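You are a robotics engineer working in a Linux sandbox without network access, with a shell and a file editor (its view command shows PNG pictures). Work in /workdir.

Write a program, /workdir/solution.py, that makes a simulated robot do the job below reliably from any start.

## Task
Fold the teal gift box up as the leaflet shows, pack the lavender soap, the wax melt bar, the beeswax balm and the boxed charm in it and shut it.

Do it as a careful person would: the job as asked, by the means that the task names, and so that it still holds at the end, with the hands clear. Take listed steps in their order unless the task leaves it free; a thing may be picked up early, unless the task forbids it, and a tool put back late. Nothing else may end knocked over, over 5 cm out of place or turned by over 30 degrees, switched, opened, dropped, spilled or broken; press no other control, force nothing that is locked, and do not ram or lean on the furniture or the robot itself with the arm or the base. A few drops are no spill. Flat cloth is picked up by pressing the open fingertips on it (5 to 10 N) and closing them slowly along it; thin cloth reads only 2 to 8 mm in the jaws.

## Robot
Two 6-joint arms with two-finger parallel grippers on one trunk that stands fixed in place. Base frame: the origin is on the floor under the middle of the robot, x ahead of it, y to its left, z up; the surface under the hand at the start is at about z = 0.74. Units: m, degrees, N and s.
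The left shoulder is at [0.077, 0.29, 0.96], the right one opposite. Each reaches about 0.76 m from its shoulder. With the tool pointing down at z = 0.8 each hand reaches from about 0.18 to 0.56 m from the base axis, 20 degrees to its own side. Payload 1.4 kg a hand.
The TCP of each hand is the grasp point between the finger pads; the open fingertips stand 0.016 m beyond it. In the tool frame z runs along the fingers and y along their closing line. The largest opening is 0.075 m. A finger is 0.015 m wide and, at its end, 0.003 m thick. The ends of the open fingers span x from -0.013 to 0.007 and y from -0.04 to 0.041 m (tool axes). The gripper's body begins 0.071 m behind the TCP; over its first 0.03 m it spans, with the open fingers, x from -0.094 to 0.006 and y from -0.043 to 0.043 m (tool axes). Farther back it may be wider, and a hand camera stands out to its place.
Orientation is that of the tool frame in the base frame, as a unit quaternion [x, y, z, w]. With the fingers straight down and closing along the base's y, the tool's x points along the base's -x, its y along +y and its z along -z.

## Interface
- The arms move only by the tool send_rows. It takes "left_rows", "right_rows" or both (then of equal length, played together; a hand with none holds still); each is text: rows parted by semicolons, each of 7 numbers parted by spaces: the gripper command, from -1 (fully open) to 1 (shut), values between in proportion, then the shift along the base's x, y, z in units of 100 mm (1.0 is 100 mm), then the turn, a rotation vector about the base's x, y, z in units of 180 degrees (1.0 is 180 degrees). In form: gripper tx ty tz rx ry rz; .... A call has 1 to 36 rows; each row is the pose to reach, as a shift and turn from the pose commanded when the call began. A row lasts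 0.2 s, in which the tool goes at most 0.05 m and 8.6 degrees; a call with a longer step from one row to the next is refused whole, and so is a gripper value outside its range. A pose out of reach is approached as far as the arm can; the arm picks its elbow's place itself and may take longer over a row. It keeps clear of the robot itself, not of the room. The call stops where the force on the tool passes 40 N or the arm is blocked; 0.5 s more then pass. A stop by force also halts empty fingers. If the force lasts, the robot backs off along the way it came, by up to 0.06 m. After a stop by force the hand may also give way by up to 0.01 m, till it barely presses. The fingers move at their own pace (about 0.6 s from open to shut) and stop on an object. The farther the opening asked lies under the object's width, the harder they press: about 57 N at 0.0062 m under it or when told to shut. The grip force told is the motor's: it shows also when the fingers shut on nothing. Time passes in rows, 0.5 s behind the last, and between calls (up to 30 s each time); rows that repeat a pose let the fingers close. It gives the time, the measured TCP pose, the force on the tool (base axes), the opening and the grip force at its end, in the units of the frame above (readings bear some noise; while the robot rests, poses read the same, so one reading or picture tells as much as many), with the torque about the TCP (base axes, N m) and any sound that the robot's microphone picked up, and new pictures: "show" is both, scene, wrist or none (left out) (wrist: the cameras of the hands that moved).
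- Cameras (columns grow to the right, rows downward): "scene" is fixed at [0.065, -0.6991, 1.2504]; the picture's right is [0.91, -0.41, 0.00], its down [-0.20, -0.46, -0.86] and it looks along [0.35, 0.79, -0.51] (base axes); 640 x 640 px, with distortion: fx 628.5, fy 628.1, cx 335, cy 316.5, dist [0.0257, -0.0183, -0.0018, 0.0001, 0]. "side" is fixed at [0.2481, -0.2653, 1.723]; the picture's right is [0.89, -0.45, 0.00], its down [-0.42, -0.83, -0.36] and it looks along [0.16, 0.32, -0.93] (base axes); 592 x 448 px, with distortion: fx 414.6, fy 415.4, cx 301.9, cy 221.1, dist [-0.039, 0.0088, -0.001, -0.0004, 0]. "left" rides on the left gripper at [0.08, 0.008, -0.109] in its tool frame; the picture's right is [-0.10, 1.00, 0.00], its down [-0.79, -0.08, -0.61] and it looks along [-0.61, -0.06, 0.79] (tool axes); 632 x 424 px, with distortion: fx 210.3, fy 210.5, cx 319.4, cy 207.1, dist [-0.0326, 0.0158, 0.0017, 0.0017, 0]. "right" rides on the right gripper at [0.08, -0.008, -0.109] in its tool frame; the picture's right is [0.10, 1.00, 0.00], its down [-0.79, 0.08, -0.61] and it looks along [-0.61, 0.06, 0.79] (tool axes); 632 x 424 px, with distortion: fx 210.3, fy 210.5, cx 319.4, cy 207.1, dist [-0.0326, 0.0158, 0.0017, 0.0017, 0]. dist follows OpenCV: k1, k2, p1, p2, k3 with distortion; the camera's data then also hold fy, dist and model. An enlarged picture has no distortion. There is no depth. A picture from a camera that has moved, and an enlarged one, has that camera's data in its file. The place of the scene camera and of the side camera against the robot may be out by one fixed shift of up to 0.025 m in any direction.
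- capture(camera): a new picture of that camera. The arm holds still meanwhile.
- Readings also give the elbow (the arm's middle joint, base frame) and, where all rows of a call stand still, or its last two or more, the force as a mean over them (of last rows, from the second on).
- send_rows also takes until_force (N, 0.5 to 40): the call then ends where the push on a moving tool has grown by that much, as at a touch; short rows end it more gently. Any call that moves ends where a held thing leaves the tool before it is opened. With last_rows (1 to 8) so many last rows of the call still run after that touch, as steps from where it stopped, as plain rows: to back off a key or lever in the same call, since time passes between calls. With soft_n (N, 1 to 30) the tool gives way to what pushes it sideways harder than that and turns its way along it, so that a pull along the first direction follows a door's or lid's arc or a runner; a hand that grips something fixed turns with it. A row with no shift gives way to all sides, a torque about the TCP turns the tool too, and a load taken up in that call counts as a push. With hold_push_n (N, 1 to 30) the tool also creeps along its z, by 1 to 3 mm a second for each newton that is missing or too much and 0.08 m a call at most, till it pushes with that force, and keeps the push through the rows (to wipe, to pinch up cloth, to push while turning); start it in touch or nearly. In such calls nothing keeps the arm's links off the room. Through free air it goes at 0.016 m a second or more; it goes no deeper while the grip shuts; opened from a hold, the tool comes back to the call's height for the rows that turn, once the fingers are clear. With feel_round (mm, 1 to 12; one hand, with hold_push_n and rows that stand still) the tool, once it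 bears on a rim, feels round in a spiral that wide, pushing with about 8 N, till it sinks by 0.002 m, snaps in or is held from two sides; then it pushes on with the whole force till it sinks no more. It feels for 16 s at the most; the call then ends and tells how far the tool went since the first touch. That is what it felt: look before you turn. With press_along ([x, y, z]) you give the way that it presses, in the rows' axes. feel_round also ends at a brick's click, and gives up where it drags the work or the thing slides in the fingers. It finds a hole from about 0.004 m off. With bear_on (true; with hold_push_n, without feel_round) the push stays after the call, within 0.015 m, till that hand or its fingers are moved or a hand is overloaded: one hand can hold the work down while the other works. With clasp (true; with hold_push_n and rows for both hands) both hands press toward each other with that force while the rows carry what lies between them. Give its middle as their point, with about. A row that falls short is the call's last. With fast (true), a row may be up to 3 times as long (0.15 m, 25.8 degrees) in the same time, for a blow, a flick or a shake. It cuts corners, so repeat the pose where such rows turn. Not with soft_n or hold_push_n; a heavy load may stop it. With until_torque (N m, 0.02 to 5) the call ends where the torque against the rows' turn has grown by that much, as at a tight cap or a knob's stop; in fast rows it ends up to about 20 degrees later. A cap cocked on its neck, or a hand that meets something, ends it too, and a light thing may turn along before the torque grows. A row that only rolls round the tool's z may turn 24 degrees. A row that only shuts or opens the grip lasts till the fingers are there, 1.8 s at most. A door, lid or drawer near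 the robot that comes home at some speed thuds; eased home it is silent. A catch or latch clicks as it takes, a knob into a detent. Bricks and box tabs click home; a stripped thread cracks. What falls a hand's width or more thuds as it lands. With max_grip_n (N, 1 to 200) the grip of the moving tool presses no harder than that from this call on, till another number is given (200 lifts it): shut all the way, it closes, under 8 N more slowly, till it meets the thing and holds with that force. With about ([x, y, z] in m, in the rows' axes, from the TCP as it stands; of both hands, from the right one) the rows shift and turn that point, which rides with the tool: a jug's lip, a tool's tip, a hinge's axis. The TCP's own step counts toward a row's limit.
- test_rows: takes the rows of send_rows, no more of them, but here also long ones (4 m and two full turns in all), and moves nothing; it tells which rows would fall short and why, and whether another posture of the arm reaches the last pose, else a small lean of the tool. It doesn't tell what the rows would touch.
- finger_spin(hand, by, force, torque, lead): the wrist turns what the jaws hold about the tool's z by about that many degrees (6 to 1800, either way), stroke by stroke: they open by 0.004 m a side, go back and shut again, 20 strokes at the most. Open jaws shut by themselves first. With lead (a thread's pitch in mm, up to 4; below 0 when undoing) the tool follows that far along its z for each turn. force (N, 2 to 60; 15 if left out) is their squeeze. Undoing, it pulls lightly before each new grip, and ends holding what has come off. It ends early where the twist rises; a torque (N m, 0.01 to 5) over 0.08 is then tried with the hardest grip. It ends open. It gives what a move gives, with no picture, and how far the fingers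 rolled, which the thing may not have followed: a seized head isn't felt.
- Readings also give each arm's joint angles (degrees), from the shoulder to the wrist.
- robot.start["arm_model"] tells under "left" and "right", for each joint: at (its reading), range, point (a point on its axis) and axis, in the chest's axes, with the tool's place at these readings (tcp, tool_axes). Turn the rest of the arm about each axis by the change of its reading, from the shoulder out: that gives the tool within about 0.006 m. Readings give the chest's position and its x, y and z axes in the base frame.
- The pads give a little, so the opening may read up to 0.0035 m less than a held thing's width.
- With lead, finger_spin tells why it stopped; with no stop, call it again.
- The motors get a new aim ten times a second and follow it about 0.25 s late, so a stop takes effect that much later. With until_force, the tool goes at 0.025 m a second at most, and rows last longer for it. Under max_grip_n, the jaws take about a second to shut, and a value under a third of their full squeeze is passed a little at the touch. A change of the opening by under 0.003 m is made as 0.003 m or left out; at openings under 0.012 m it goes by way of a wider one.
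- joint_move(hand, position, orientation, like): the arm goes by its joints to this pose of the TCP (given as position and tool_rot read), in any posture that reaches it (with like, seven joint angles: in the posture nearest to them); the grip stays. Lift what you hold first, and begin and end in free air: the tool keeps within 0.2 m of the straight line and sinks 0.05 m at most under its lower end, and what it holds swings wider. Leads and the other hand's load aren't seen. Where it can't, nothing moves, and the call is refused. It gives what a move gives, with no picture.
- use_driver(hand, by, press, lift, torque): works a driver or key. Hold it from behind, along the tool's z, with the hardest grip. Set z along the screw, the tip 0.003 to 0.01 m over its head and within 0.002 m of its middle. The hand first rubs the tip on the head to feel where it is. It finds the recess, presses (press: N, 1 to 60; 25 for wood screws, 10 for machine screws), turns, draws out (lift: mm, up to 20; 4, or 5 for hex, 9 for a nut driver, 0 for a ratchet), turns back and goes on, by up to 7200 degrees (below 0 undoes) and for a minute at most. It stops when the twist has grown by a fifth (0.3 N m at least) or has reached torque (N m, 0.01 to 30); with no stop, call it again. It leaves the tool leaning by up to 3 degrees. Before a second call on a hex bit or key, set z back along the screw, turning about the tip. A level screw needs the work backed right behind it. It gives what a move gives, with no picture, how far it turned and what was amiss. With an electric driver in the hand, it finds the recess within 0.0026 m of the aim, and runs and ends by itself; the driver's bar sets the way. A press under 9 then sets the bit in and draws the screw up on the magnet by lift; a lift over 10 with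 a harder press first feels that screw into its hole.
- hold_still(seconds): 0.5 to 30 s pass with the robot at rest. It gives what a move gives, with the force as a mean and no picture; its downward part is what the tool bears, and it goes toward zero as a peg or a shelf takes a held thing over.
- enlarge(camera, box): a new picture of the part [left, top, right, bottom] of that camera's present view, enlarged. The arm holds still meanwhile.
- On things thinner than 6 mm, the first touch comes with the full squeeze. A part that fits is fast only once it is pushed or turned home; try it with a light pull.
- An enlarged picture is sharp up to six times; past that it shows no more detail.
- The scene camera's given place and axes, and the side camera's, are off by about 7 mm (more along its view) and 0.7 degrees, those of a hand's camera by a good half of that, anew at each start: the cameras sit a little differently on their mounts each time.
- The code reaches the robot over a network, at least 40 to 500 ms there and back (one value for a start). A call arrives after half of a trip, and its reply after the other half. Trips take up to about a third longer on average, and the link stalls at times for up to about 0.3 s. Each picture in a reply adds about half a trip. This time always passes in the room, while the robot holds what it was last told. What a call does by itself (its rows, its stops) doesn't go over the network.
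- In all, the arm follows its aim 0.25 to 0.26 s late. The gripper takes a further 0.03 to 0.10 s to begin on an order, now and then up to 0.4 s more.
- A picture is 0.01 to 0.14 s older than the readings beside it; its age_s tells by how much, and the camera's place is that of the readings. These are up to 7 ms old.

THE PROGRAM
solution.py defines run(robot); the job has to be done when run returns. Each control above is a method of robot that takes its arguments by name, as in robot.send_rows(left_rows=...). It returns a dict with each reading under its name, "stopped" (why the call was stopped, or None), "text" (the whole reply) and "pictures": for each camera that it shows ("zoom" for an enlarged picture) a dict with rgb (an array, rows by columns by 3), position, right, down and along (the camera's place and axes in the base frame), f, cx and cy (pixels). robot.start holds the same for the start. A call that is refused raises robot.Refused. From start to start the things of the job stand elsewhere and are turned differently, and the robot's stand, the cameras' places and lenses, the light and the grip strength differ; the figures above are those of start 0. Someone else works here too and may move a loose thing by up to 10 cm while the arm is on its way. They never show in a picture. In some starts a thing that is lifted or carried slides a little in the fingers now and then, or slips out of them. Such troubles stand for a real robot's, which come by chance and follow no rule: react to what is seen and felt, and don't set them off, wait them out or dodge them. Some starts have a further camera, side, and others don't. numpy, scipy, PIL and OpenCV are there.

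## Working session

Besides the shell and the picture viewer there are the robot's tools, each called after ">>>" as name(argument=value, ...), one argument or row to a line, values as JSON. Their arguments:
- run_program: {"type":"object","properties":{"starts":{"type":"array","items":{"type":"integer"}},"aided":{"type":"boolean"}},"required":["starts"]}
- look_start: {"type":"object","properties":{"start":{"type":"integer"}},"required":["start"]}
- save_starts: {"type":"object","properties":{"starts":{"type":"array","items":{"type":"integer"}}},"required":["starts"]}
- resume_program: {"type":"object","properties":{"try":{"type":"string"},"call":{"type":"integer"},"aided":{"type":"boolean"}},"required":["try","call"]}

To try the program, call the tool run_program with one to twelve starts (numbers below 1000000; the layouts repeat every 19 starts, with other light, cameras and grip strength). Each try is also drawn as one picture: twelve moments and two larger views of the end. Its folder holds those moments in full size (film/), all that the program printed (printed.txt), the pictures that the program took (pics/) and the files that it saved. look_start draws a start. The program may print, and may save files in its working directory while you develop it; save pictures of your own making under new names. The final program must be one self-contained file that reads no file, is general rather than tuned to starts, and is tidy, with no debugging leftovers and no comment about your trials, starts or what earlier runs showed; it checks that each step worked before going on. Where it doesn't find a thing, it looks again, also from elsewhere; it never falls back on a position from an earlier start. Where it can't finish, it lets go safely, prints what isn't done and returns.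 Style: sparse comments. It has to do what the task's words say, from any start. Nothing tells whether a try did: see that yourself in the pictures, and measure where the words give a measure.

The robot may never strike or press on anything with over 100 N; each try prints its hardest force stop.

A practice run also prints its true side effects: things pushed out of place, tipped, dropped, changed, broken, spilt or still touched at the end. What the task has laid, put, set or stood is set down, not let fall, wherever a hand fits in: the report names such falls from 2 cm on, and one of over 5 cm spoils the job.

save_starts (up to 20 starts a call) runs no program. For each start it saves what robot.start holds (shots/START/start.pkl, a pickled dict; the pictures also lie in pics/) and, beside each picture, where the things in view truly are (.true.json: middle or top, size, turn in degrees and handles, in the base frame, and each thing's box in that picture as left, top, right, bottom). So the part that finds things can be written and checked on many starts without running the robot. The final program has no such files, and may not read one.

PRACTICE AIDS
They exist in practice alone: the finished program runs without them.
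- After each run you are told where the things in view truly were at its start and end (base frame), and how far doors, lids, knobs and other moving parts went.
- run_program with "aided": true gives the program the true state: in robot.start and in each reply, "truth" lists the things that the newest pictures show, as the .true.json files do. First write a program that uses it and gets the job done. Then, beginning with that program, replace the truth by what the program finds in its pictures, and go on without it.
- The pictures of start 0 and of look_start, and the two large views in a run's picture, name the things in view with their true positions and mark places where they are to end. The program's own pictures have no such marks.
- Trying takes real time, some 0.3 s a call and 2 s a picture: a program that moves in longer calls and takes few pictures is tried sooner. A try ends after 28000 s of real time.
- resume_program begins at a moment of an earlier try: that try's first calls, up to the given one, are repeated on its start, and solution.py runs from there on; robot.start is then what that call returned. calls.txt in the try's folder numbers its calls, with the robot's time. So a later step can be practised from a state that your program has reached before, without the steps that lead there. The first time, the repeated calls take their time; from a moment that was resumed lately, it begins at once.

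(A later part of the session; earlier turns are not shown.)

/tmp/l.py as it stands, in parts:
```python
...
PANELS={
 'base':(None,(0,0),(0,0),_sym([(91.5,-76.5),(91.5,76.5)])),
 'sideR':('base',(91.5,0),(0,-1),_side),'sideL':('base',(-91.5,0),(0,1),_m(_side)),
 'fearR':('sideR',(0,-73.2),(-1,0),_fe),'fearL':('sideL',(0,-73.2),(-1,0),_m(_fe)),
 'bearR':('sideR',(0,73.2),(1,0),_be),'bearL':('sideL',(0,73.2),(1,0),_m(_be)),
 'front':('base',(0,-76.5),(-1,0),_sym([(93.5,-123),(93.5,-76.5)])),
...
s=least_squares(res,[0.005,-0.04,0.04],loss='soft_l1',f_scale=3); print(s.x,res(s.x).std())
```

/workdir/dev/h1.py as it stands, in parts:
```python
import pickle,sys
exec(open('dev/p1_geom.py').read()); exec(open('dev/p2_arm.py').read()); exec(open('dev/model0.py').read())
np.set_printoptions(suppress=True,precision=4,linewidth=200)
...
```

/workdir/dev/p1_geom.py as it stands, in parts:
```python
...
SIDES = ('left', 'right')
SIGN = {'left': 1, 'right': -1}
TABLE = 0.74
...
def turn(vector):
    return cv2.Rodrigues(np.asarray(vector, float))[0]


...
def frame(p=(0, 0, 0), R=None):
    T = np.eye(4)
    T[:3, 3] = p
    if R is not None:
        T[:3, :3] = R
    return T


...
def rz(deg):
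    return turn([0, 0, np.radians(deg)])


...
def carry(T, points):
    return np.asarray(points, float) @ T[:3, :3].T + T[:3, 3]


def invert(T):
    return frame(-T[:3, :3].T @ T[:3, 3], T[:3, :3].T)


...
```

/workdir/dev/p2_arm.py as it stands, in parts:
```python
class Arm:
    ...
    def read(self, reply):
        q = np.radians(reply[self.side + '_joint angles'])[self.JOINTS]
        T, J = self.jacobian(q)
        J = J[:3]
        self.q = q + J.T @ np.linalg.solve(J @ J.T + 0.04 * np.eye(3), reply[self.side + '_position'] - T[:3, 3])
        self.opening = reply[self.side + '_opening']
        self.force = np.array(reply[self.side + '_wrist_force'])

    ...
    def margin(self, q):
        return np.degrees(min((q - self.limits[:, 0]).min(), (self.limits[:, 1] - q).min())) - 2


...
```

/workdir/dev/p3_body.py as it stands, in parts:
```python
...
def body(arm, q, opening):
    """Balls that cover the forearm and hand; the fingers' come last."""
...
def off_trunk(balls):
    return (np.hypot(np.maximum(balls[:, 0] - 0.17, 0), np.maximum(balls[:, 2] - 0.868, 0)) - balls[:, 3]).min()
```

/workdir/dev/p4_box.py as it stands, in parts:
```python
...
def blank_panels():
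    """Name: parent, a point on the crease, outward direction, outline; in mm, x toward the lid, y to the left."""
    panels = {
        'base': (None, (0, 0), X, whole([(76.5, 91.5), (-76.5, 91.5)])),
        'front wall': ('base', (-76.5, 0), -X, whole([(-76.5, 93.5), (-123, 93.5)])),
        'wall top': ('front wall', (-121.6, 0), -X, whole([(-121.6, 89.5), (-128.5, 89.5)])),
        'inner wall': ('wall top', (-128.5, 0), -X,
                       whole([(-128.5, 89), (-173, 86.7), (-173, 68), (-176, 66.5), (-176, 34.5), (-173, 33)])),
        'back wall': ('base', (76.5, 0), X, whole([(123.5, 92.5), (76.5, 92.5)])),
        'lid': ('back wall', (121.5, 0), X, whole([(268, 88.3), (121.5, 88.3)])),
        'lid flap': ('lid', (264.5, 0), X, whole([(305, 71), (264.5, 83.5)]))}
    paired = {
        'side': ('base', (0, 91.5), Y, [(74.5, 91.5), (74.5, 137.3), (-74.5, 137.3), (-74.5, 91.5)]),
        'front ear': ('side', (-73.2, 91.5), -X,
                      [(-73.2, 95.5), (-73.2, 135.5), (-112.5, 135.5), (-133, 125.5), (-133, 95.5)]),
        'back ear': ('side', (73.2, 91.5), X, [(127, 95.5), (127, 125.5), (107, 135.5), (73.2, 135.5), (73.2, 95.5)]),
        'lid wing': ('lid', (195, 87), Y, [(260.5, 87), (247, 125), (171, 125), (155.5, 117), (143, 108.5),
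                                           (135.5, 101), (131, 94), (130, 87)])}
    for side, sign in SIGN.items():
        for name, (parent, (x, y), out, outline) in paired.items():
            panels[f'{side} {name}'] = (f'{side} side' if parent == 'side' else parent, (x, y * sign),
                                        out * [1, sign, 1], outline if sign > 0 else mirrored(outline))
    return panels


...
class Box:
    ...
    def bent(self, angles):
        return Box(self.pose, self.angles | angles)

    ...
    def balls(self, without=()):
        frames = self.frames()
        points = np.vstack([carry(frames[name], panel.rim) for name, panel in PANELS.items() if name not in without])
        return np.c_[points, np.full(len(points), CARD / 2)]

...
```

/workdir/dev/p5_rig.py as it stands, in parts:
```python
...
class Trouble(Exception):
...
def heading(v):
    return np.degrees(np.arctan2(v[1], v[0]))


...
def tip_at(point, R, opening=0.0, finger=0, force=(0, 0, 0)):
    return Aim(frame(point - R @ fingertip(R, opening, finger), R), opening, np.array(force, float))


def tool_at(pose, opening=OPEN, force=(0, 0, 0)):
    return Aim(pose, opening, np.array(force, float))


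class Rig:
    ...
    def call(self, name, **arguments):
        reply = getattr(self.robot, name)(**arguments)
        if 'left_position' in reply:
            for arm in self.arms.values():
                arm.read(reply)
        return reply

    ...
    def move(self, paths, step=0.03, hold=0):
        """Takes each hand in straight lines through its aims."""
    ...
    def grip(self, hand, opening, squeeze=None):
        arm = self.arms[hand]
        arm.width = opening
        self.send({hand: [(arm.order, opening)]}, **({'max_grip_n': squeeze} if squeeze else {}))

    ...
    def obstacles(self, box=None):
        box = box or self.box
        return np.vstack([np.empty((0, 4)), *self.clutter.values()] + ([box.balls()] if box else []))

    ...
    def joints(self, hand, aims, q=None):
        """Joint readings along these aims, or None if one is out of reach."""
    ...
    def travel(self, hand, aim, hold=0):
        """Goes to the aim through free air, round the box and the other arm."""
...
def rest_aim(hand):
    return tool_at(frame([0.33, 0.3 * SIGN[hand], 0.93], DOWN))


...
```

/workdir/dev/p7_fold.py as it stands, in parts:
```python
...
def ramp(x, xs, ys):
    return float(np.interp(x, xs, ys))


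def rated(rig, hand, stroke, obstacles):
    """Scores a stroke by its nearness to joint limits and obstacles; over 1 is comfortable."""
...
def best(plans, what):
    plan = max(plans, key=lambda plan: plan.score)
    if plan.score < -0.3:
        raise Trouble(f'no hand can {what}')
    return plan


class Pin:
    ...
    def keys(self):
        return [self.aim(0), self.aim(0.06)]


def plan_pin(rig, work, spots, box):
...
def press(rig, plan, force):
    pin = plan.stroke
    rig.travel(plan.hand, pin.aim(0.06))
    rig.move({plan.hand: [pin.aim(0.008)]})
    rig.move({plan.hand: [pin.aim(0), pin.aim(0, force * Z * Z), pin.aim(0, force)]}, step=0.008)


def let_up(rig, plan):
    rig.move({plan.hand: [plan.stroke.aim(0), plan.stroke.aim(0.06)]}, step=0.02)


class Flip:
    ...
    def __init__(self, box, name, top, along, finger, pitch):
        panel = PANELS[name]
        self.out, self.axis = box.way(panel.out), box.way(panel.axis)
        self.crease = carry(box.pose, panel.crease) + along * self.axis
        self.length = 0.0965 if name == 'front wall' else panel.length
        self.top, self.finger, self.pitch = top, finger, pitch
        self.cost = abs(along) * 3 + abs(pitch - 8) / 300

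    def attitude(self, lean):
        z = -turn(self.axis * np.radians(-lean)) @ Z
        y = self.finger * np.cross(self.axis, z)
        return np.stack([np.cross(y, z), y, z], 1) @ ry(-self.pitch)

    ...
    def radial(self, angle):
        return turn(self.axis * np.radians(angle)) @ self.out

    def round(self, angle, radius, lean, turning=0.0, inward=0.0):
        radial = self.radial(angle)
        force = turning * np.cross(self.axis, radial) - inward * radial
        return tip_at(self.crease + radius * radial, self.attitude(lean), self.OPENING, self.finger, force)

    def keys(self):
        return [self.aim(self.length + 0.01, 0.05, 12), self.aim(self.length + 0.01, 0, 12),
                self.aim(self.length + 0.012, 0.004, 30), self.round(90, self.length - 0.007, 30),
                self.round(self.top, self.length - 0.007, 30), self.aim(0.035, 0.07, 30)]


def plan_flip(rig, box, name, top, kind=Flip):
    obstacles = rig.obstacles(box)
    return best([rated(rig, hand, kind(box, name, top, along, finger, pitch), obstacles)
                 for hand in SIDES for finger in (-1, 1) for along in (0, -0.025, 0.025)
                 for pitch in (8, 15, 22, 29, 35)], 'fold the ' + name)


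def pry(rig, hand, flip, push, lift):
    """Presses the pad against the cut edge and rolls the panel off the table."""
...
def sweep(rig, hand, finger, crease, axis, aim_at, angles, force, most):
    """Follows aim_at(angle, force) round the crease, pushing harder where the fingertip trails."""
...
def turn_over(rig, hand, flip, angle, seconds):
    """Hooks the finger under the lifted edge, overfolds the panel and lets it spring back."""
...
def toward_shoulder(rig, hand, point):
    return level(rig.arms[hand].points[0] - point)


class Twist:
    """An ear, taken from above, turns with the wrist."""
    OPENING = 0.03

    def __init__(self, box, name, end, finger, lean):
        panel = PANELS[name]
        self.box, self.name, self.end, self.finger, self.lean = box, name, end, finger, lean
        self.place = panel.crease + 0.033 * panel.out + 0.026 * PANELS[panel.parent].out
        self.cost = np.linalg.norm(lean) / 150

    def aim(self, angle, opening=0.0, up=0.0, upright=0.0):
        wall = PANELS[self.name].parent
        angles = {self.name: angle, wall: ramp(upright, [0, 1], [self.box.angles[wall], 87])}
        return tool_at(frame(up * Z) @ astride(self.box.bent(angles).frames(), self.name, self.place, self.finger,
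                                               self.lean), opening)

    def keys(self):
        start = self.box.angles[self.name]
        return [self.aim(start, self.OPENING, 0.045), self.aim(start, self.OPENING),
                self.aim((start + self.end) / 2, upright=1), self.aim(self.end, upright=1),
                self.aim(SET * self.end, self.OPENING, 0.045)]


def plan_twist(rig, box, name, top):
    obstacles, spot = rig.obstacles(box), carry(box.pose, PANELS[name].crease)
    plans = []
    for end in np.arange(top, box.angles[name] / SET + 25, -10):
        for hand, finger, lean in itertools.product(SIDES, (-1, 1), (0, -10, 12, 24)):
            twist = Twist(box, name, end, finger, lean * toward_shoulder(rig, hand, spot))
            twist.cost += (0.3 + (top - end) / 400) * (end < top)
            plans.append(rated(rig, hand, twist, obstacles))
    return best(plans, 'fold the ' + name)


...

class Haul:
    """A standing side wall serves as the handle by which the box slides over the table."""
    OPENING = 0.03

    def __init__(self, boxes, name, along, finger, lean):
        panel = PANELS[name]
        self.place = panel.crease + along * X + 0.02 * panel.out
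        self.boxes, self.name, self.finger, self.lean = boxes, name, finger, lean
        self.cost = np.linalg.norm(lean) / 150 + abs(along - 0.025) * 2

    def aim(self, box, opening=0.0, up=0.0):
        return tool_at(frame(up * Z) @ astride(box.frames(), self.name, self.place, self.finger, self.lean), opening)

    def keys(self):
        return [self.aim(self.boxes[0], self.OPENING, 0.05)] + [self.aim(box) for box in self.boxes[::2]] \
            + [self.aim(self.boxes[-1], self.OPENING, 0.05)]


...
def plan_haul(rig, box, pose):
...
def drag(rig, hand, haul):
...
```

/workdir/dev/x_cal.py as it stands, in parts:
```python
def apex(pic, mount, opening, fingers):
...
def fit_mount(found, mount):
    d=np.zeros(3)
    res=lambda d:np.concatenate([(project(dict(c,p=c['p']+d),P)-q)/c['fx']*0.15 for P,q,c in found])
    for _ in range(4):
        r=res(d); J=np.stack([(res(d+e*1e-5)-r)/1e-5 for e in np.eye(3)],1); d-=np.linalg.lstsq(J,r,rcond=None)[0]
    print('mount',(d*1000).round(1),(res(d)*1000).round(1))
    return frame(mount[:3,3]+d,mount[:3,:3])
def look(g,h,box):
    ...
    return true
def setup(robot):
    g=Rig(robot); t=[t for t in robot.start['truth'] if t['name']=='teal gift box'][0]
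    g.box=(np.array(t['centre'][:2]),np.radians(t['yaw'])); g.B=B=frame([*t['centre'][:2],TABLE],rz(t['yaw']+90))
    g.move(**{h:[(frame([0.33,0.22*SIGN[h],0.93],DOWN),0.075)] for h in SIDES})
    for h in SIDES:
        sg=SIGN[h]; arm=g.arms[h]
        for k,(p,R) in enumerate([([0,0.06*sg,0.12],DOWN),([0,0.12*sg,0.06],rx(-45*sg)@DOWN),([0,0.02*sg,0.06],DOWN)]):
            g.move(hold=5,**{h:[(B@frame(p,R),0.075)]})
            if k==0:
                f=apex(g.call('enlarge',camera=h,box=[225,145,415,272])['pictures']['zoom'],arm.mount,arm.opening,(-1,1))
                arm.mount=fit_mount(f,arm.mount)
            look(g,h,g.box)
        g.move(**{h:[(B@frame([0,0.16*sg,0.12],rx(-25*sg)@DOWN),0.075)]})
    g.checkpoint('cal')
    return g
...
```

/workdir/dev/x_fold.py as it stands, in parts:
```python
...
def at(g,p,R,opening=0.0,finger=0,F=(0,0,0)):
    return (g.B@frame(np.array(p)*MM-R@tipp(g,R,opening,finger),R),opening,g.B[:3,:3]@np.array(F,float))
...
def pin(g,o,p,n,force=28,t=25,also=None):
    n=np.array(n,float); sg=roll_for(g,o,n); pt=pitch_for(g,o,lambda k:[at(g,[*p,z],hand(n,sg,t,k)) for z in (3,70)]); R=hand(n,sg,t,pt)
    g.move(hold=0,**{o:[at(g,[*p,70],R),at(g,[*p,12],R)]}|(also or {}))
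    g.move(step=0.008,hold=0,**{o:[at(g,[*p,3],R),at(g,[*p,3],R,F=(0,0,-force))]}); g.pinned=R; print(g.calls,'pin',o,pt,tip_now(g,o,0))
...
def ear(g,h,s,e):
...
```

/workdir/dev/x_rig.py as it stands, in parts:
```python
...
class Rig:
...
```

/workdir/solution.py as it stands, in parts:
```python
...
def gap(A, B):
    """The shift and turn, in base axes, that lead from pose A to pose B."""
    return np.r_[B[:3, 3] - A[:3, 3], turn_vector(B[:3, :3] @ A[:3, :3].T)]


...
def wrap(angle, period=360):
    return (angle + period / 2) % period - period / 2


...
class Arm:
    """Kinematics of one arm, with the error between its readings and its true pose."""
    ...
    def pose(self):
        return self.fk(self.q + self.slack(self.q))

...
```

```bash
cd /workdir; sed -i 's/for end in np.arange(top, box.angles\[name\] \/ SET + 25, -10):/for end in [top, *np.arange(top - 25, box.angles[name] \/ SET + 25, -10)]:/' dev/p7_fold.py;  time python3 dev/t2.py 0.386,-0.015,-10 0.335,0,0 0.375,0.06,-45 0.375,0,-45 0.375,-0.04,-45 0.36,0,-25  0.40,0.06,-90
```

```text
(0.386, -0.015, -10) lS:l1.0(8)/1.0 rS:r1.0(8)/1.0 lf:l0.6(70.0)/1.0 lf:l1.0(125)/0.6 lb:l0.5(125.0)/0.9 lb:-- rf:r0.4(50.0)/1.0 rf:l0.9(125)/-9.0 rb:r0.9(150)/0.8 F:-- lW:l1.0(22)/1.0 rW:r1.0(8)/0.9 Fl:--
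(0.335, 0, 0) lS:l1.0(8)/1.0 rS:r1.0(8)/1.0 lf:r0.5(125)/-9.0 lb:l0.8(150)/0.4 rf:l0.5(125)/-9.0 rb:r0.8(150)/0.3 F:-- lW:l1.0(8)/1.0 rW:r1.0(8)/1.0 Fl:--
(0.375, 0.06, -45) lS:l1.0(15)/1.0 rS:r0.9(29)/1.0 lf:l1.0(125)/0.8 lb:l0.3(45.0)/0.8 lb:-- rf:l0.6(100.0)/-9.0 rf:r1.0(125)/-9.0 rb:r1.0(150)/0.8 F:-- lW:l0.6(35)/1.0 rW:r1.0(8)/1.0 Fl:r0.9(35)/1.0
(0.375, 0, -45) lS:l1.0(15)/1.0 rS:r0.9(15)/1.0 lf:l0.8(125)/0.9 lb:-- rf:l0.6(100.0)/-9.0 rf:r1.0(125)/-9.0 rb:r1.0(150)/0.8 F:l0.3(22)/1.0 lW:-- rW:r1.0(8)/0.9 Fl:r0.8(35)/1.0
(0.375, -0.04, -45) lS:l1.0(15)/1.0 rS:r0.6(8)/1.0 lf:l0.6(100.0)/0.9 lf:r0.9(125)/-9.0 lb:-- rf:l0.6(125)/-9.0 rb:r1.0(150)/0.8 F:l0.7(29)/1.0 lW:-- rW:r1.0(8)/0.9 Fl:r0.8(35)/1.0
(0.36, 0, -25) lS:l1.0(8)/1.0 rS:r0.8(8)/1.0 lf:l0.6(90.0)/0.9 lf:l0.8(125)/0.9 lb:l0.5(115.0)/0.9 lb:r0.5(150)/0.3 rf:l0.8(125)/-9.0 rb:r1.0(150)/0.7 F:-- lW:l0.9(22)/1.0 rW:r1.0(8)/0.9 Fl:--
(0.4, 0.06, -90) lS:-- rS:r0.1(8)/0.9 lf:l0.1(125)/0.4 lb:-- rf:l0.8(125)/1.0 rb:l1.0(150)/-9.0 F:l1.0(8)/1.0 lW:-- rW:l0.5(8)/0.2 Fl:r1.0(8)/0.9
real	1m1.681s
user	1m1.830s
sys	0m0.044s
```

```bash
cd /workdir; cat > dev/t3.py <<'E'
import pickle,sys,time
for f in ('p1_geom','p2_arm','p3_body','p4_box','p5_rig','p7_fold'): exec(open('dev/%s.py'%f).read())
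np.set_printoptions(suppress=True,precision=0,linewidth=200)
class R: start=pickle.load(open('shots/6/start.pkl','rb'))
g=Rig(R)
x,y,yaw=eval(sys.argv[1]); name=sys.argv[2]; h=sys.argv[3]
for a0,end in eval(sys.argv[4]):
  box=Box(frame([x,y,TABLE],rz(yaw)),{'left side':78,'right side':78,name:a0}); spot=carry(box.pose,PANELS[name].crease)
  for finger in (-1,1):
    for lean in (-20,-10,0,12,24):
        t=Twist(box,name,end,finger,lean*toward_shoulder(g,h,spot)); qs=g.joints(h,t.keys()); a=g.arms[h]
        if qs is None: continue
        p=rated(g,h,t,g.obstacles(box))
        try: pin=plan_pin(g,p,[box.at(*s,3) for s in eval(sys.argv[5])],box); pin=(round(pin.score,2),carry(invert(box.pose),pin.stroke.spot)*1000)
        except Trouble: pin=None
        print(a0,end,finger,lean,round(p.score,2),'marg',np.array([a.margin(q) for q in qs]),'trunk',np.array([off_trunk(body(a,q,0.03))*1000 for q in qs]),'J6',np.degrees([q[5] for q in qs]),pin)
E
python3 dev/t3.py 0.335,0,0 'left front ear' left '[(0,55),(0,65),(30,125),(36,125)]' '[(40,-40),(100,-60),(150,-60)]';  python3 dev/t3.py 0.335,0,0 'left back ear' left '[(0,150)]' '[(-40,-40),(-50,-60),(150,-60)]'
```

```text
0 55 -1 -20 0.54 marg [42. 51. 45. 15. 39.] trunk [56. 24. 17.  7. 43.] J6 [ 30.  30.  67. 101.  69.] (0.99, array([ 40., -40.,   3.]))
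0 55 -1 -10 0.78 marg [47. 44. 44. 16. 39.] trunk [55. 15. 13. 11. 40.] J6 [ 35.  35.  69. 100.  71.] (0.99, array([ 40., -40.,   3.]))
0 55 -1 0 0.6 marg [41. 37. 43. 17. 38.] trunk [50.  5.  9. 15. 38.] J6 [38. 38. 71. 99. 73.] (0.99, array([ 40., -40.,   3.]))
0 55 -1 12 -0.03 marg [34. 30. 42. 19. 37.] trunk [36. -9.  4. 19. 35.] J6 [43. 43. 73. 97. 74.] (0.99, array([ 40., -40.,   3.]))
0 55 -1 24 -0.75 marg [28. 24. 41. 20. 37.] trunk [ 20. -25.  -3.  24.  32.] J6 [47. 47. 75. 96. 76.] (0.99, array([ 40., -40.,   3.]))
0 55 1 24 -0.72 marg [ 2.  2. 29. 47. 32.] trunk [-17. -24. -24.  -4.  -6.] J6 [-114. -114.  -87.  -67.  -84.] (0.99, array([ 40., -40.,   3.]))
0 65 -1 -20 0.06 marg [42. 51. 43.  2. 39.] trunk [56. 24. 15. 14. 40.] J6 [ 30.  30.  73. 114.  77.] (0.99, array([ 40., -40.,   3.]))
0 65 -1 -10 0.33 marg [47. 44. 41.  5. 38.] trunk [55. 15. 12. 21. 38.] J6 [ 35.  35.  75. 111.  78.] (0.99, array([ 40., -40.,   3.]))
0 65 -1 0 0.58 marg [41. 37. 40.  7. 37.] trunk [50.  5.  9. 27. 37.] J6 [ 38.  38.  76. 109.  79.] (0.99, array([ 40., -40.,   3.]))
0 65 -1 12 -0.03 marg [34. 30. 39. 10. 36.] trunk [36. -9.  5. 34. 36.] J6 [ 43.  43.  77. 106.  80.] (0.99, array([ 40., -40.,   3.]))
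0 65 -1 24 -0.75 marg [28. 24. 37. 12. 35.] trunk [ 20. -25.   1.  42.  34.] J6 [ 47.  47.  79. 104.  81.] (0.99, array([ 40., -40.,   3.]))
0 65 1 24 -0.72 marg [ 2.  2. 33. 48. 36.] trunk [-17. -24. -24.  12.  -1.] J6 [-114. -114.  -83.  -60.  -80.] (0.99, array([ 40., -40.,   3.]))
30 125 1 -20 -0.46 marg [24. 24. 41. 19. 39.] trunk [  6. -18.  18.  84.  13.] J6 [-92. -92. -41.  -7. -46.] (np.float64(0.74), array([150., -60.,   3.]))
30 125 1 -10 -0.51 marg [26. 26. 47. 33. 43.] trunk [  3. -21.  20.  67.  19.] J6 [-90. -90. -43.  -8. -49.] (0.91, array([100., -60.,   3.]))
30 125 1 0 -0.55 marg [27. 27. 52. 47. 46.] trunk [  0. -24.  22.  48.  25.] J6 [-89. -89. -45.  -8. -51.] (0.93, array([100., -60.,   3.]))
30 125 1 12 -0.64 marg [29. 29. 52. 52. 50.] trunk [ -3. -24.  26.  26.  31.] J6 [-87. -87. -48.  -9. -53.] (0.99, array([ 40., -40.,   3.]))
30 125 1 24 -0.72 marg [32. 31. 47. 38. 48.] trunk [ -6. -24.  30.  11.  35.] J6 [-84. -84. -51.  -9. -56.] (0.99, array([ 40., -40.,   3.]))
36 125 1 -20 -0.51 marg [32. 32. 39. 19. 39.] trunk [  5. -19.  24.  84.  13.] J6 [-84. -84. -38.  -7. -46.] (np.float64(0.74), array([150., -60.,   3.]))
36 125 1 -10 -0.51 marg [33. 33. 45. 33. 43.] trunk [  3. -21.  25.  67.  19.] J6 [-83. -83. -41.  -8. -49.] (0.91, array([100., -60.,   3.]))
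36 125 1 0 -0.51 marg [34. 33. 51. 47. 46.] trunk [  2. -23.  27.  48.  25.] J6 [-82. -82. -43.  -8. -51.] (0.93, array([100., -60.,   3.]))
36 125 1 12 -0.64 marg [35. 33. 52. 52. 50.] trunk [  0. -24.  30.  26.  31.] J6 [-81. -81. -46.  -9. -53.] (0.99, array([ 40., -40.,   3.]))
36 125 1 24 -0.72 marg [36. 34. 46. 38. 48.] trunk [ -2. -24.  34.  11.  35.] J6 [-80. -80. -48.  -9. -56.] (0.99, array([ 40., -40.,   3.]))
0 150 -1 -10 0.29 marg [17. 24. 20.  4. 17.] trunk [199. 185. 193. 121. 205.] J6 [  19.   19.  -36. -112.  -45.] (0.88, array([-50., -60.,   3.]))
0 150 -1 0 0.56 marg [33. 40. 31.  7. 24.] trunk [174. 162. 204. 114. 205.] J6 [  22.   22.  -38. -109.  -46.] (0.88, array([-50., -60.,   3.]))
0 150 -1 12 0.71 marg [49. 57. 43.  9. 32.] trunk [147. 137. 197. 105. 204.] J6 [  25.   25.  -40. -107.  -48.] (0.84, array([150., -60.,   3.]))
0 150 -1 24 0.84 marg [65. 66. 55. 12. 40.] trunk [123. 118. 191.  95. 203.] J6 [  27.   27.  -41. -104.  -50.] (0.88, array([150., -60.,   3.]))
```

```bash
cd /workdir; python3 - <<'E'
p='/workdir/dev/p7_fold.py'; s=open(p).read()
a=s.index("class Twist:"); b=s.index("class Haul:")
open('/workdir/dev/old_twist.py','w').write(s[a:b])
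s=s[:a]+'''class Tuck:
    """Shut fingertips swing an ear inward round its upright crease, pushing low down at first."""

    def __init__(self, box, name, top, skew, pitch):
        panel = PANELS[name]
        self.flat, self.out = box.way(panel.out), box.way(PANELS[panel.parent].out)
        self.axis = np.cross(self.out, self.flat)
        self.crease = carry(box.pose, panel.crease * [1, 1, 0]) + 0.001 * self.out
        self.top = top
        self.yaw = heading(turn(self.axis * np.radians(skew)) @ self.flat)
        self.leans = [self.lean(angle, slack, pitch) for angle, slack in ((15, -0.2), (top, 0.4))]
        self.cost = sum(np.linalg.norm(lean) for lean in self.leans) / 150

    def way(self, angle):
        return turn(self.axis * np.radians(angle + 90)) @ self.flat

    def lean(self, angle, slack, pitch):
        """The least lean at which the tip, not the finger's flank, meets the ear."""
        way = self.way(angle)
        for more in range(0, 60, 4):
            lean = pitch - more * way
            flanks = np.array([(x, y, -1) for x in (0, -0.8) for y in (-0.2, 0.2)]) @ attitude(self.yaw, lean).T
            if (flanks @ way / flanks[:, 2]).max() < slack:
                break
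        return lean

    def aim(self, angle, force=0.0, up=0.0):
        s = ramp(angle, [25, self.top - 10], [0, 1])
        point = self.crease + self.way(angle - 90) * ramp(angle, [20, 70], [0.044, 0.036])
        return tip_at(point + Z * (up + ramp(angle, [25, 75], [0.013, 0.028])),
                      attitude(self.yaw, (1 - s) * self.leans[0] + s * self.leans[1]), force=force * self.way(angle))

    def keys(self):
        return [self.aim(-28, up=0.05), self.aim(-28), self.aim(40), self.aim(80), self.aim(self.top + 15),
                self.aim(40, up=0.045)]


def plan_tuck(rig, box, name, top):
    obstacles, spot = rig.obstacles(box), carry(box.pose, PANELS[name].crease)
    return best([rated(rig, hand, Tuck(box, name, top, skew, pitch * toward_shoulder(rig, hand, spot)), obstacles)
                 for hand in (name.split()[0],) for skew in range(-120, 50, 15) for pitch in (-10, 0, 12, 24)],
                'fold the ' + name)


def swing_in(rig, hand, tuck, seconds):
    rig.travel(hand, tuck.aim(-28, up=0.05))
    rig.move({hand: [tuck.aim(-28)]})
    rig.move({hand: [tuck.aim(-10), tuck.aim(5, 1.5)] + [tuck.aim(a, 2.5) for a in (20, 35, 50, 65, 80)]}, step=0.01)
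    done = sweep(rig, hand, 0, tuck.crease, tuck.axis, tuck.aim, [80, tuck.top], 2, 6)
    rig.call('hold_still', seconds=seconds)
    rig.note('top', done)
    rig.move({hand: [tuck.aim(a) for a in np.linspace(tuck.top, 40, 5)[1:]] + [tuck.aim(40, up=0.045)]}, step=0.02)


'''+s[b:]
open(p,'w').write(s)
E
cat > dev/t3.py <<'E'
import pickle,sys,time
for f in ('p1_geom','p2_arm','p3_body','p4_box','p5_rig','p7_fold'): exec(open('dev/%s.py'%f).read())
np.set_printoptions(suppress=True,precision=0,linewidth=200)
class R: start=pickle.load(open('shots/6/start.pkl','rb'))
g=Rig(R)
x,y,yaw=eval(sys.argv[1]); name=sys.argv[2]; h=sys.argv[3]; top=int(sys.argv[4])
box=Box(frame([x,y,TABLE],rz(yaw)),{'left side':78,'right side':78}); spot=carry(box.pose,PANELS[name].crease); a=g.arms[h]
P=[(rated(g,h,Tuck(box,name,top,skew,pitch*toward_shoulder(g,h,spot)),g.obstacles(box)),skew,pitch) for skew in range(-120,50,15) for pitch in (-10,0,12,24)]
for p,skew,pitch in sorted(P,key=lambda p:-p[0].score)[:6]:
    qs=g.joints(h,p.stroke.keys())
    try: pin=plan_pin(g,p,[box.at(*s,3) for s in eval(sys.argv[5])],box); pin=(round(pin.score,2),carry(invert(box.pose),pin.stroke.spot)*1000)
    except Trouble: pin=None
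    print(skew,pitch,round(p.score,2),p.stroke.leans,'marg',np.array([a.margin(q) for q in qs]),'trunk',np.array([off_trunk(body(a,q,0.0))*1000 for q in qs]),pin)
E
python3 dev/t3.py 0.335,0,0 'left front ear' left 105 '[(40,-40),(100,-60),(150,-60)]';  python3 dev/t3.py 0.335,0,0 'left back ear' left 120 '[(0,-40),(-50,-60),(150,-60)]'
```

```text
-120 -10 0.26 [array([-1., 24., -0.]), array([-12., -12.,  -0.])] marg [20. 16. 15.  7.  6. 15.] trunk [19. 13. 12.  4. 18. 25.] (0.99, array([ 40., -40.,   3.]))
-120 0 0.19 [array([-5., 19.,  0.]), array([-15.,  -4.,   0.])] marg [19. 15. 13.  8. 10. 13.] trunk [15.  8.  7.  1. 12. 20.] (0.99, array([ 40., -40.,   3.]))
-120 12 0.01 [array([-11.,  20.,   0.]), array([-20.,   6.,   0.])] marg [13.  9. 11. 10. 13. 11.] trunk [ 5. -2.  2. -1.  4.  9.] (0.99, array([ 40., -40.,   3.]))
-120 24 -0.38 [array([-17.,  17.,   0.]), array([-24.,  15.,   0.])] marg [11.  6.  9. 11. 15.  9.] trunk [ -1. -11.  -6.  -3.  -3.   1.] (0.99, array([ 40., -40.,   3.]))
15 0 -0.72 [array([-6., 23.,  0.]), array([-0.,  0.,  0.])] marg [ 4.  4. 11.  9.  6. 11.] trunk [-13. -24. -24. -11.  16.  -7.] (0.99, array([ 40., -40.,   3.]))
15 -10 -0.79 [array([-1., 24., -0.]), array([ 7., -7., -0.])] marg [1. 1. 9. 8. 5. 9.] trunk [ -9. -24. -24.   0.  27.   1.] (0.96, array([ 40., -40.,   3.]))
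-60 0 0.89 [array([ 4., 15.,  0.]), array([0., 0., 0.])] marg [35. 42. 35. 29. 27. 35.] trunk [233. 220. 211. 183. 148. 223.] (0.89, array([150., -60.,   3.]))
-45 0 0.87 [array([ 5., 19.,  0.]), array([0., 0., 0.])] marg [33. 41. 41. 40. 41. 34.] trunk [218. 204. 195. 166. 130. 207.] (0.89, array([150., -60.,   3.]))
-30 0 0.87 [array([ 5., 19.,  0.]), array([0., 0., 0.])] marg [32. 40. 40. 39. 40. 32.] trunk [202. 189. 180. 152. 117. 193.] (0.93, array([  0., -40.,   3.]))
-75 0 0.85 [array([ 3., 12.,  0.]), array([ 3., -2.,  0.])] marg [26. 26. 18. 14. 11. 18.] trunk [242. 232. 229. 208. 176. 235.] (0.89, array([150., -60.,   3.]))
-15 0 0.84 [array([ 6., 23.,  0.]), array([0., 0., 0.])] marg [31. 38. 39. 38. 39. 32.] trunk [194. 182. 172. 144. 109. 184.] (np.float64(0.95), array([  0., -40.,   3.]))
0 0 0.84 [array([ 6., 23.,  0.]), array([0., 0., 0.])] marg [30. 37. 38. 36. 38. 30.] trunk [188. 178. 169. 141. 106. 180.] (0.97, array([  0., -40.,   3.]))
```

```bash
cd /workdir; sed -i 's/for hand in (name.split()\[0\],) for skew/for hand in hands for skew/; s/def plan_tuck(rig, box, name, top):/def plan_tuck(rig, box, name, top, hands=SIDES):/' dev/p7_fold.py
cat > dev/t2.py <<'E'
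import pickle,sys,time
for f in ('p1_geom','p2_arm','p3_body','p4_box','p5_rig','p7_fold'): exec(open('dev/%s.py'%f).read())
np.set_printoptions(suppress=True,precision=3,linewidth=200)
class R: start=pickle.load(open('shots/6/start.pkl','rb'))
g=Rig(R)
def tr(f):
    try: return f()
    except Trouble: return None
def show(x,y,yaw,what):
    box=Box(frame([x,y,TABLE],rz(yaw))); out=[]
    def rep(n,f,spots):
        if n not in what.split(','): return
        p=tr(f)
        if p is None: out.append(f'{n}:--'); return
        s=p.stroke; pin=tr(lambda:plan_pin(g,p,spots,box))
        out.append(f"{n}:{p.hand[0]}{p.score:.1f}({getattr(s,'pitch','')})/{-9 if pin is None else pin.score:.1f}")
    for sd in SIDES:
        rep(sd[0]+'S',lambda:plan_flip(g,box,sd+' side',135),[box.at(0,-SIGN[sd]*15,3)]); box=box.bent({sd+' side':78})
    for sd in SIDES:
        for e,nm in((-1,'front'),(1,'back')):
            rep(sd[0]+nm[0],lambda:plan_tuck(g,box,f'{sd} {nm} ear',105 if e<0 else 120),[box.at(-e*35,-SIGN[sd]*40,3),box.at(150,-SIGN[sd]*40,3)])
    box=box.bent({n:75 for n in PANELS if 'ear' in n})
    rep('F',lambda:plan_flip(g,box,'front wall',90),[box.at(30,0,3),box.at(30,40,3),box.at(30,-40,3)])
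    for sd in SIDES: rep(sd[0]+'W',lambda:plan_flip(g,box,sd+' lid wing',165),[box.at(190,-SIGN[sd]*35,3),box.at(150,-SIGN[sd]*35,3)])
    rep('Fl',lambda:plan_flip(g,box,'lid flap',165),[box.at(160,0,3),box.at(140,0,3)])
    print((x,y,yaw),round(box.balls()[:,0].max(),3),' '.join(out),flush=True)
for a in sys.argv[2:]: show(*eval(a),sys.argv[1])
E
python3 dev/t2.py lf,rf,F,Fl $(for x in 0.36 0.40; do for y in -0.03 0.06; do for a in -60 -75 -90 -105; do echo $x,$y,$a; done; done; done) > /tmp/a.txt &
python3 dev/t2.py lS,rS,lf,rf,lb,rb,F,lW,rW,Fl 0.375,0,-45 0.375,-0.04,-45 0.375,0.05,-40 0.35,0,-30 0.34,0,-20 0.37,0,0 0.35,0,0 0.39,0,-55 0.39,0.08,-55; wait; cat /tmp/a.txt
```

```text
(0.375, 0, -45) 0.641 lS:l1.0(15)/1.0 rS:r0.9(15)/1.0 lf:l0.9()/1.0 lb:l0.7()/1.0 rf:-- rb:r0.8()/1.0 F:l0.3(22)/1.0 lW:-- rW:r1.0(8)/0.9 Fl:r0.8(35)/1.0
(0.375, -0.04, -45) 0.641 lS:l1.0(15)/1.0 rS:r0.6(8)/1.0 lf:l0.9()/1.0 lb:-- rf:-- rb:r0.9()/1.0 F:l0.7(29)/1.0 lW:-- rW:r1.0(8)/0.9 Fl:r0.8(35)/1.0
(0.375, 0.05, -40) 0.654 lS:l1.0(8)/1.0 rS:r1.0(22)/1.0 lf:l0.9()/1.0 lb:l0.7()/0.9 rf:-- rb:r0.8()/1.0 F:l-0.3(22)/1.0 lW:l0.6(35)/1.0 rW:r1.0(8)/1.0 Fl:--
(0.35, 0, -30) 0.65 lS:l1.0(8)/1.0 rS:r0.3(8)/1.0 lf:l0.9()/1.0 lb:l0.8()/0.9 rf:-- rb:r0.9()/0.9 F:-- lW:l0.9(29)/1.0 rW:r1.0(8)/0.9 Fl:--
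(0.34, 0, -20) 0.651 lS:l1.0(8)/1.0 rS:r0.6(8)/1.0 lf:l0.8()/1.0 lb:l0.9()/0.9 rf:-- rb:r0.9()/0.9 F:-- lW:l1.0(22)/1.0 rW:r1.0(8)/0.9 Fl:--
(0.37, 0, 0) 0.675 lS:l1.0(8)/1.0 rS:r1.0(8)/1.0 lf:l0.8()/1.0 lb:l0.9()/0.9 rf:r0.8()/1.0 rb:r0.9()/0.9 F:-- lW:l1.0(15)/1.0 rW:r1.0(15)/1.0 Fl:--
(0.35, 0, 0) 0.655 lS:l1.0(8)/1.0 rS:r1.0(8)/1.0 lf:l0.5()/1.0 lb:l0.9()/0.9 rf:r0.5()/1.0 rb:r0.9()/0.9 F:-- lW:l1.0(8)/1.0 rW:r1.0(8)/1.0 Fl:--
(0.39, 0, -55) 0.634 lS:l1.0(22)/1.0 rS:r0.9(35)/1.0 lf:l0.9()/1.0 lb:-- rf:-- rb:r0.8()/1.0 F:l0.3(8)/1.0 lW:-- rW:r1.0(8)/0.9 Fl:r0.9(29)/1.0
(0.39, 0.08, -55) 0.634 lS:l1.0(22)/1.0 rS:r0.9(35)/1.0 lf:l0.9()/1.0 lb:-- rf:-- rb:l0.9()/-9.0 F:l0.3(8)/1.0 lW:-- rW:r1.0(8)/1.0 Fl:r1.0(22)/1.0
(0.36, -0.03, -60) 0.592 lf:l0.9()/1.0 rf:-- F:l0.1(8)/1.0 Fl:r1.0(15)/1.0
(0.36, -0.03, -75) 0.545 lf:l0.9()/1.0 rf:-- F:l0.9(8)/1.0 Fl:r1.0(8)/1.0
(0.36, -0.03, -90) 0.485 lf:l0.7()/1.0 rf:r-0.1()/-9.0 F:l1.0(8)/1.0 Fl:r1.0(8)/0.9
(0.36, -0.03, -105) 0.489 lf:-- rf:r0.9()/-9.0 F:l1.0(8)/1.0 Fl:r0.2(8)/0.9
(0.36, 0.06, -60) 0.592 lf:l0.9()/1.0 rf:-- F:-- Fl:r1.0(15)/1.0
(0.36, 0.06, -75) 0.545 lf:l0.9()/0.9 rf:-- F:l0.9(8)/1.0 Fl:r1.0(8)/1.0
(0.36, 0.06, -90) 0.485 lf:l0.7()/1.0 rf:l-0.2()/1.0 F:l1.0(8)/1.0 Fl:r1.0(8)/0.9
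(0.36, 0.06, -105) 0.489 lf:-- rf:l0.4()/1.0 F:l1.0(8)/1.0 Fl:r0.2(8)/1.0
(0.4, -0.03, -60) 0.632 lf:l0.9()/1.0 rf:-- F:l0.9(8)/1.0 Fl:r1.0(22)/1.0
(0.4, -0.03, -75) 0.585 lf:l0.8()/1.0 rf:r0.4()/-9.0 F:l1.0(8)/1.0 Fl:r1.0(8)/1.0
(0.4, -0.03, -90) 0.525 lf:-- rf:r0.8()/-9.0 F:l1.0(8)/1.0 Fl:r1.0(8)/0.9
(0.4, -0.03, -105) 0.529 lf:-- rf:r0.9()/-9.0 F:l1.0(8)/1.0 Fl:r0.9(8)/0.9
(0.4, 0.06, -60) 0.632 lf:l0.9()/1.0 rf:-- F:l0.9(8)/1.0 Fl:r1.0(22)/1.0
(0.4, 0.06, -75) 0.585 lf:l0.8()/1.0 rf:r0.4()/-9.0 F:l1.0(8)/1.0 Fl:r1.0(8)/0.9
(0.4, 0.06, -90) 0.525 lf:-- rf:r0.7()/-9.0 F:l1.0(8)/1.0 Fl:r1.0(8)/0.9
(0.4, 0.06, -105) 0.529 lf:-- rf:l0.8()/1.0 F:l1.0(8)/1.0 Fl:r0.9(8)/1.0
```

```bash
cd /workdir; python3 - <<'E'
p='/workdir/dev/p7_fold.py'; s=open(p).read()
b=s.index("class Tuck:")
s=s[:b]+'''class Roll(Flip):
    """The front goes up, over the ears and down inside, led by the inner finger."""

    def lead(self, angle, share=1.0):
        if angle <= 90:
            pivot, radius = self.crease, 0.085
        elif angle <= 180:
            pivot, radius = self.crease + 0.0451 * Z, 0.04
        else:
            pivot, radius = self.crease + 0.0451 * Z - 0.0069 * self.out, 0.033
        point = pivot + radius * self.radial(angle)
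        opening = ramp(angle, [50, 130], [0, 0.045]) if angle < 180 else (self.crease - point) @ self.out + 0.003
        R = self.attitude(ramp(angle, [40, 90, 170], [40, 20, 0]))
        return tip_at(point, R, opening, -self.finger, share * 0.19 / radius * self.radial(angle + 90))

    def clamp(self, opening, up=0.0):
        return tip_at(self.crease - 0.0035 * self.out + (0.01 + up) * Z, self.attitude(0), opening)

    def keys(self):
        return super().keys()[:2] + [self.lead(a) for a in (10, 50, 90, 135, 180, 260)] + [self.clamp(0.03, 0.06)]


def roll_over(rig, hand, roll, angle):
    edge = roll.length * roll.radial(angle) + roll.crease - 0.011 * Z
    rig.move({hand: [tip_at(edge + 0.012 * roll.out, roll.attitude(40)), tip_at(edge - 0.008 * roll.out, roll.attitude(40))]
              + [roll.lead(a) for a in np.arange(angle + 5, 86, 8)]}, step=0.015)
    rig.note('85')
    for angles in ([90, 105, 120, 135], [150, 165, 180], [195, 210, 225], [240, 250, 260]):
        rig.move({hand: [roll.lead(a) for a in angles]}, step=0.008)
        rig.note(angles[-1], carry(invert(rig.box.pose), rig.tip(hand, -roll.finger)) * 1000)
    rig.move({hand: [roll.clamp(0.013)]})
    rig.grip(hand, 0.0, 30)
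    rig.note('squeezed', rig.arms[hand].opening)
    rig.grip(hand, 0.03)
    rig.move({hand: [roll.clamp(0.03, 0.06)]})
    rig.note('free')


'''+s[b:]
open(p,'w').write(s)
E
cat > dev/x_dev.py <<'E'

import pickle, time
np.set_printoptions(suppress=True, linewidth=200, precision=2)
class Dev(Rig):
    def __init__(s,robot):
        s.calls=0; s.log=[]; s.truth={}; s.time=0; s.views={h:[] for h in SIDES}; super().__init__(robot); s.take(robot.start)
    def take(s,r):
        if r.get('pictures'):
            for t in r.get('truth',[]): s.truth[t['name'].replace('teal gift box ','')]=t|{'call':s.calls}
    def call(s,name,**kw):
        r=super().call(name,**kw); s.calls+=1; s.time=r.get('time',s.time); s.take(r)
        s.log.append(dict(call=s.calls,name=name,r=r,q={h:a.q.copy() for h,a in s.arms.items()},pose={h:a.pose() for h,a in s.arms.items()},mount={h:a.mount for h,a in s.arms.items()}))
        extra=[(k+': '+str(v))[:200] for k,v in r.items() if not (k in('stopped','text','time','pictures','truth') or k.startswith(('left_','right_','chest')) or 'joints allow' in k or k=='taken' or 'of its own' in k or k==r['stopped'])]
        if r['stopped'] or extra: print('!',s.calls,r['stopped'],extra)
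        return r
    def checkpoint(s,name):
        pickle.dump(s.__dict__|dict(robot=None,log=[],box=(s.box.pose,s.box.angles),arms={h:a.__dict__ for h,a in s.arms.items()}),open(name+'.pkl','wb'))
        print('checkpoint',name,'call',s.calls,'t',s.time)
    @classmethod
    def resume(c,robot,path):
        s=c.__new__(c); s.__dict__.update(pickle.load(open('/workdir/runs/'+path,'rb'))); s.robot=robot; s.box=Box(*s.box)
        for h,d in list(s.arms.items()): s.arms[h]=Arm.__new__(Arm); s.arms[h].__dict__.update(d)
        return s
    def save(s): pickle.dump(s.log,open('log.pkl','wb'))
    def true_box(s):
        b=s.truth['teal gift box']; return Box(frame([*b['centre'][:2],TABLE],rz(b['yaw']+90)),{k:t['now'] for k,t in s.truth.items() if 'now' in t})
    def note(s,*what,cam='side'):
        s.call('capture',camera=cam); b=s.truth['teal gift box']
        print(s.calls,*what,b['centre'],b['yaw'],b['tilt'],' '.join(''.join(w[0] for w in k.split())+k[-1]+'=%d'%t['now'] for k,t in s.truth.items() if 'now' in t and t['call']==s.calls and abs(t['now'])>1.5))
    def refresh(s,*what):
        s.note(*what); s.box=s.true_box()
        s.clutter={k:np.array([[*t['centre'][:2],0.735,0.035]]) for k,t in s.truth.items() if k in ITEMS}
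ITEMS=('lavender soap','wax melt bar','beeswax balm','boxed charm')
def calibrate(g):
    g.box=g.true_box(); B=g.box.pose; box=(B[:2,3],np.radians(heading(B[:3,0])-90))
    g.move({h:[rest_aim(h)] for h in SIDES})
    for h in SIDES:
        sg=SIGN[h]; arm=g.arms[h]; c=g.box.at(40*abs(B[1,0]),0); c[0]=np.clip(c[0],0.33,0.45); c[1]=np.clip(c[1],-0.1,0.1)
        for k,(p,lean) in enumerate([([0,0.06*sg,0.12],0*Y),([0,0.12*sg,0.06],45*sg*Y),([0,0.02*sg,0.06],0*Y)]):
            g.travel(h,tool_at(frame(c+p,attitude(0,lean-25*X*(c[0]-0.33)/0.12))),hold=4)
            if k==0:
                f=apex(g.call('enlarge',camera=h,box=[225,145,415,272])['pictures']['zoom'],arm.mount,arm.opening,(-1,1))
                arm.mount=fit_mount(f,arm.mount)
            look(g,h,box)
        g.travel(h,rest_aim(h))
    g.refresh('cal')
def do_flip(g,name,top,spots,seconds=4,push=16,lift=8,kind=Flip):
    work=plan_flip(g,g.box,name,top,kind); pin=plan_pin(g,work,[g.box.at(*s,3) for s in spots],g.box); f=work.stroke
    print(name,work.hand,round(work.score,2),f.pitch,round(pin.score,2))
    press(g,pin,-23*Z+0.4*push*f.out)
    for k in range(3):
        slip,tip=pry(g,work.hand,f,push,lift); g.note('pried',slip*1000,tip*1000,cam=work.hand); a=g.truth[name]['now']
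        if a>4: break
        g.move({work.hand:[f.aim(f.length+0.012,0.05,12)]})
    else: raise Trouble('flat')
    if kind is Roll: roll_over(g,work.hand,f,a+0.5*g.truth['wall top']['now']+0.5*g.truth['inner wall']['now'])
    else: turn_over(g,work.hand,f,a,seconds)
    let_up(g,pin); g.refresh(name); g.travel(work.hand,rest_aim(work.hand))
def do_ear(g,name,top):
    sd=name.split()[0]; e=1 if 'back' in name else -1
    work=plan_tuck(g,g.box,name,top,(sd,)); pin=plan_pin(g,work,[g.box.at(-e*25,-SIGN[sd]*35,3),g.box.at(150,-SIGN[sd]*40,3)],g.box)
    print(name,work.hand,round(work.score,2),round(work.stroke.yaw),round(pin.score,2))
    press(g,pin,-14*Z); swing_in(g,work.hand,work.stroke,3); let_up(g,pin); g.refresh(name)
    if e<0: g.travel(work.hand,rest_aim(work.hand))
def do_move(g,x,y,yaw):
    for k in range(3):
        T=frame([x,y,TABLE],rz(yaw)); d=gap(g.box.pose,T)
        if np.linalg.norm(d[:3])<0.012 and abs(d[5])<0.06: return
        p=plan_haul(g,g.box,T); print('haul',p.hand,p.stroke.name,round(p.score,2)); drag(g,p.hand,p.stroke); g.refresh('moved'); g.travel(p.hand,rest_aim(p.hand))
def do_park(g,name,to):
    t=g.truth[name]; h='left' if to[1]>0 else 'right'; p=np.array([*t['centre'][:2],TABLE+0.02]); g.clutter.pop(name)
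    n=toward_shoulder(g,h,p); yaw=heading(-n)
    if 'balm' not in name: yaw+=wrap(t['yaw']+(0 if t['size'][0]>t['size'][1] else 90)-yaw,180)
    R=next(R for R in (attitude(yaw,k*n) for k in (0,10,20,30,40)) if g.joints(h,[tool_at(frame(p+z*Z,R)) for z in (0,0.07)]))
    q=np.array([*to,p[2]+0.001]); A=lambda p,z,o:tool_at(frame(p+z*Z,R),o)
    g.travel(h,A(p,0.06,OPEN)); g.move({h:[A(p,0,OPEN)]},step=0.02); g.grip(h,0,12); print(name,g.arms[h].opening)
    g.move({h:[A(p,0.04,0),A(q,0.04,0),A(q,0.01,0),A(q,0,0)]},hold=1); g.grip(h,OPEN); g.move({h:[A(q,0.06,OPEN)]})
E
cat > dev/bx.sh <<'E'
cd /workdir; python3 - "$1" <<'P'
import sys,re
parts=[open('dev/%s.py'%f).read() for f in ('p1_geom','p2_arm','p3_body')]
m=open('dev/model0.py').read().replace('PANELS','PANELS0'); c=open('dev/x_cal.py').read(); c=c[:c.index('def setup')]
parts+=[m,c]+[open('dev/%s.py'%f).read() for f in ('p4_box','p5_rig','p7_fold','x_dev',sys.argv[1])]
s='\n'.join(parts); compile(s,'s','exec'); open('solution.py','w').write(s)
P
E
cat > dev/e10.py <<'E'
def run(robot):
    g=Dev(robot)
    try:
        calibrate(g); g.checkpoint('cal')
        do_park(g,'boxed charm',(0.45,-0.42)); do_park(g,'beeswax balm',(0.33,-0.42)); g.travel('right',rest_aim('right')); g.refresh('parked')
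        do_flip(g,'left side',135,[(0,-15)]); do_move(g,0.355,0,0); g.checkpoint('A')
        do_flip(g,'right side',135,[(0,15)]); g.checkpoint('sides')
        for sd in SIDES: do_ear(g,sd+' back ear',118); do_ear(g,sd+' front ear',105)
        g.checkpoint('ears')
        for sd in SIDES: do_flip(g,sd+' lid wing',165,[(190,-SIGN[sd]*35)],lift=6.5)
        g.checkpoint('wings')
        do_move(g,0.39,0.0,-90); g.checkpoint('B')
        do_flip(g,'front wall',90,[(30,0),(30,40),(30,-40)],push=10,lift=4.5,kind=Roll); g.checkpoint('front')
    finally: g.save()
E
sh dev/bx.sh e10
cat > dev/fake.py <<'E'
# kinematic stand-in for the robot: checks that a program runs through
import pickle,sys,numpy as np
src=open('/workdir/solution.py').read(); G={'__name__':'s'}; exec(compile(src,'solution.py','exec'),G); globals().update({k:v for k,v in G.items() if not k.startswith('__')})
import json,glob
k=sys.argv[1]; st=pickle.load(open(f'/workdir/shots/{k}/start.pkl','rb'))
T={}
for f in glob.glob(f'/workdir/shots/{k}/pics/*.true.json'):
    d=json.load(open(f)); d=d if isinstance(d,list) else d['things']
    for t in d: T[t['name']]=t
print({k:v for k,v in T['lavender soap'].items()})
E
python3 dev/fake.py 6
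```

```text
{'name': 'lavender soap', 'centre': [0.34, 0.211, 0.749], 'size': [0.064, 0.044, 0.018], 'yaw': -44.0, 'tilt': 0, 'foot_top_z': [0.74, 0.758], 'box': [355, 84, 403, 135]}
```

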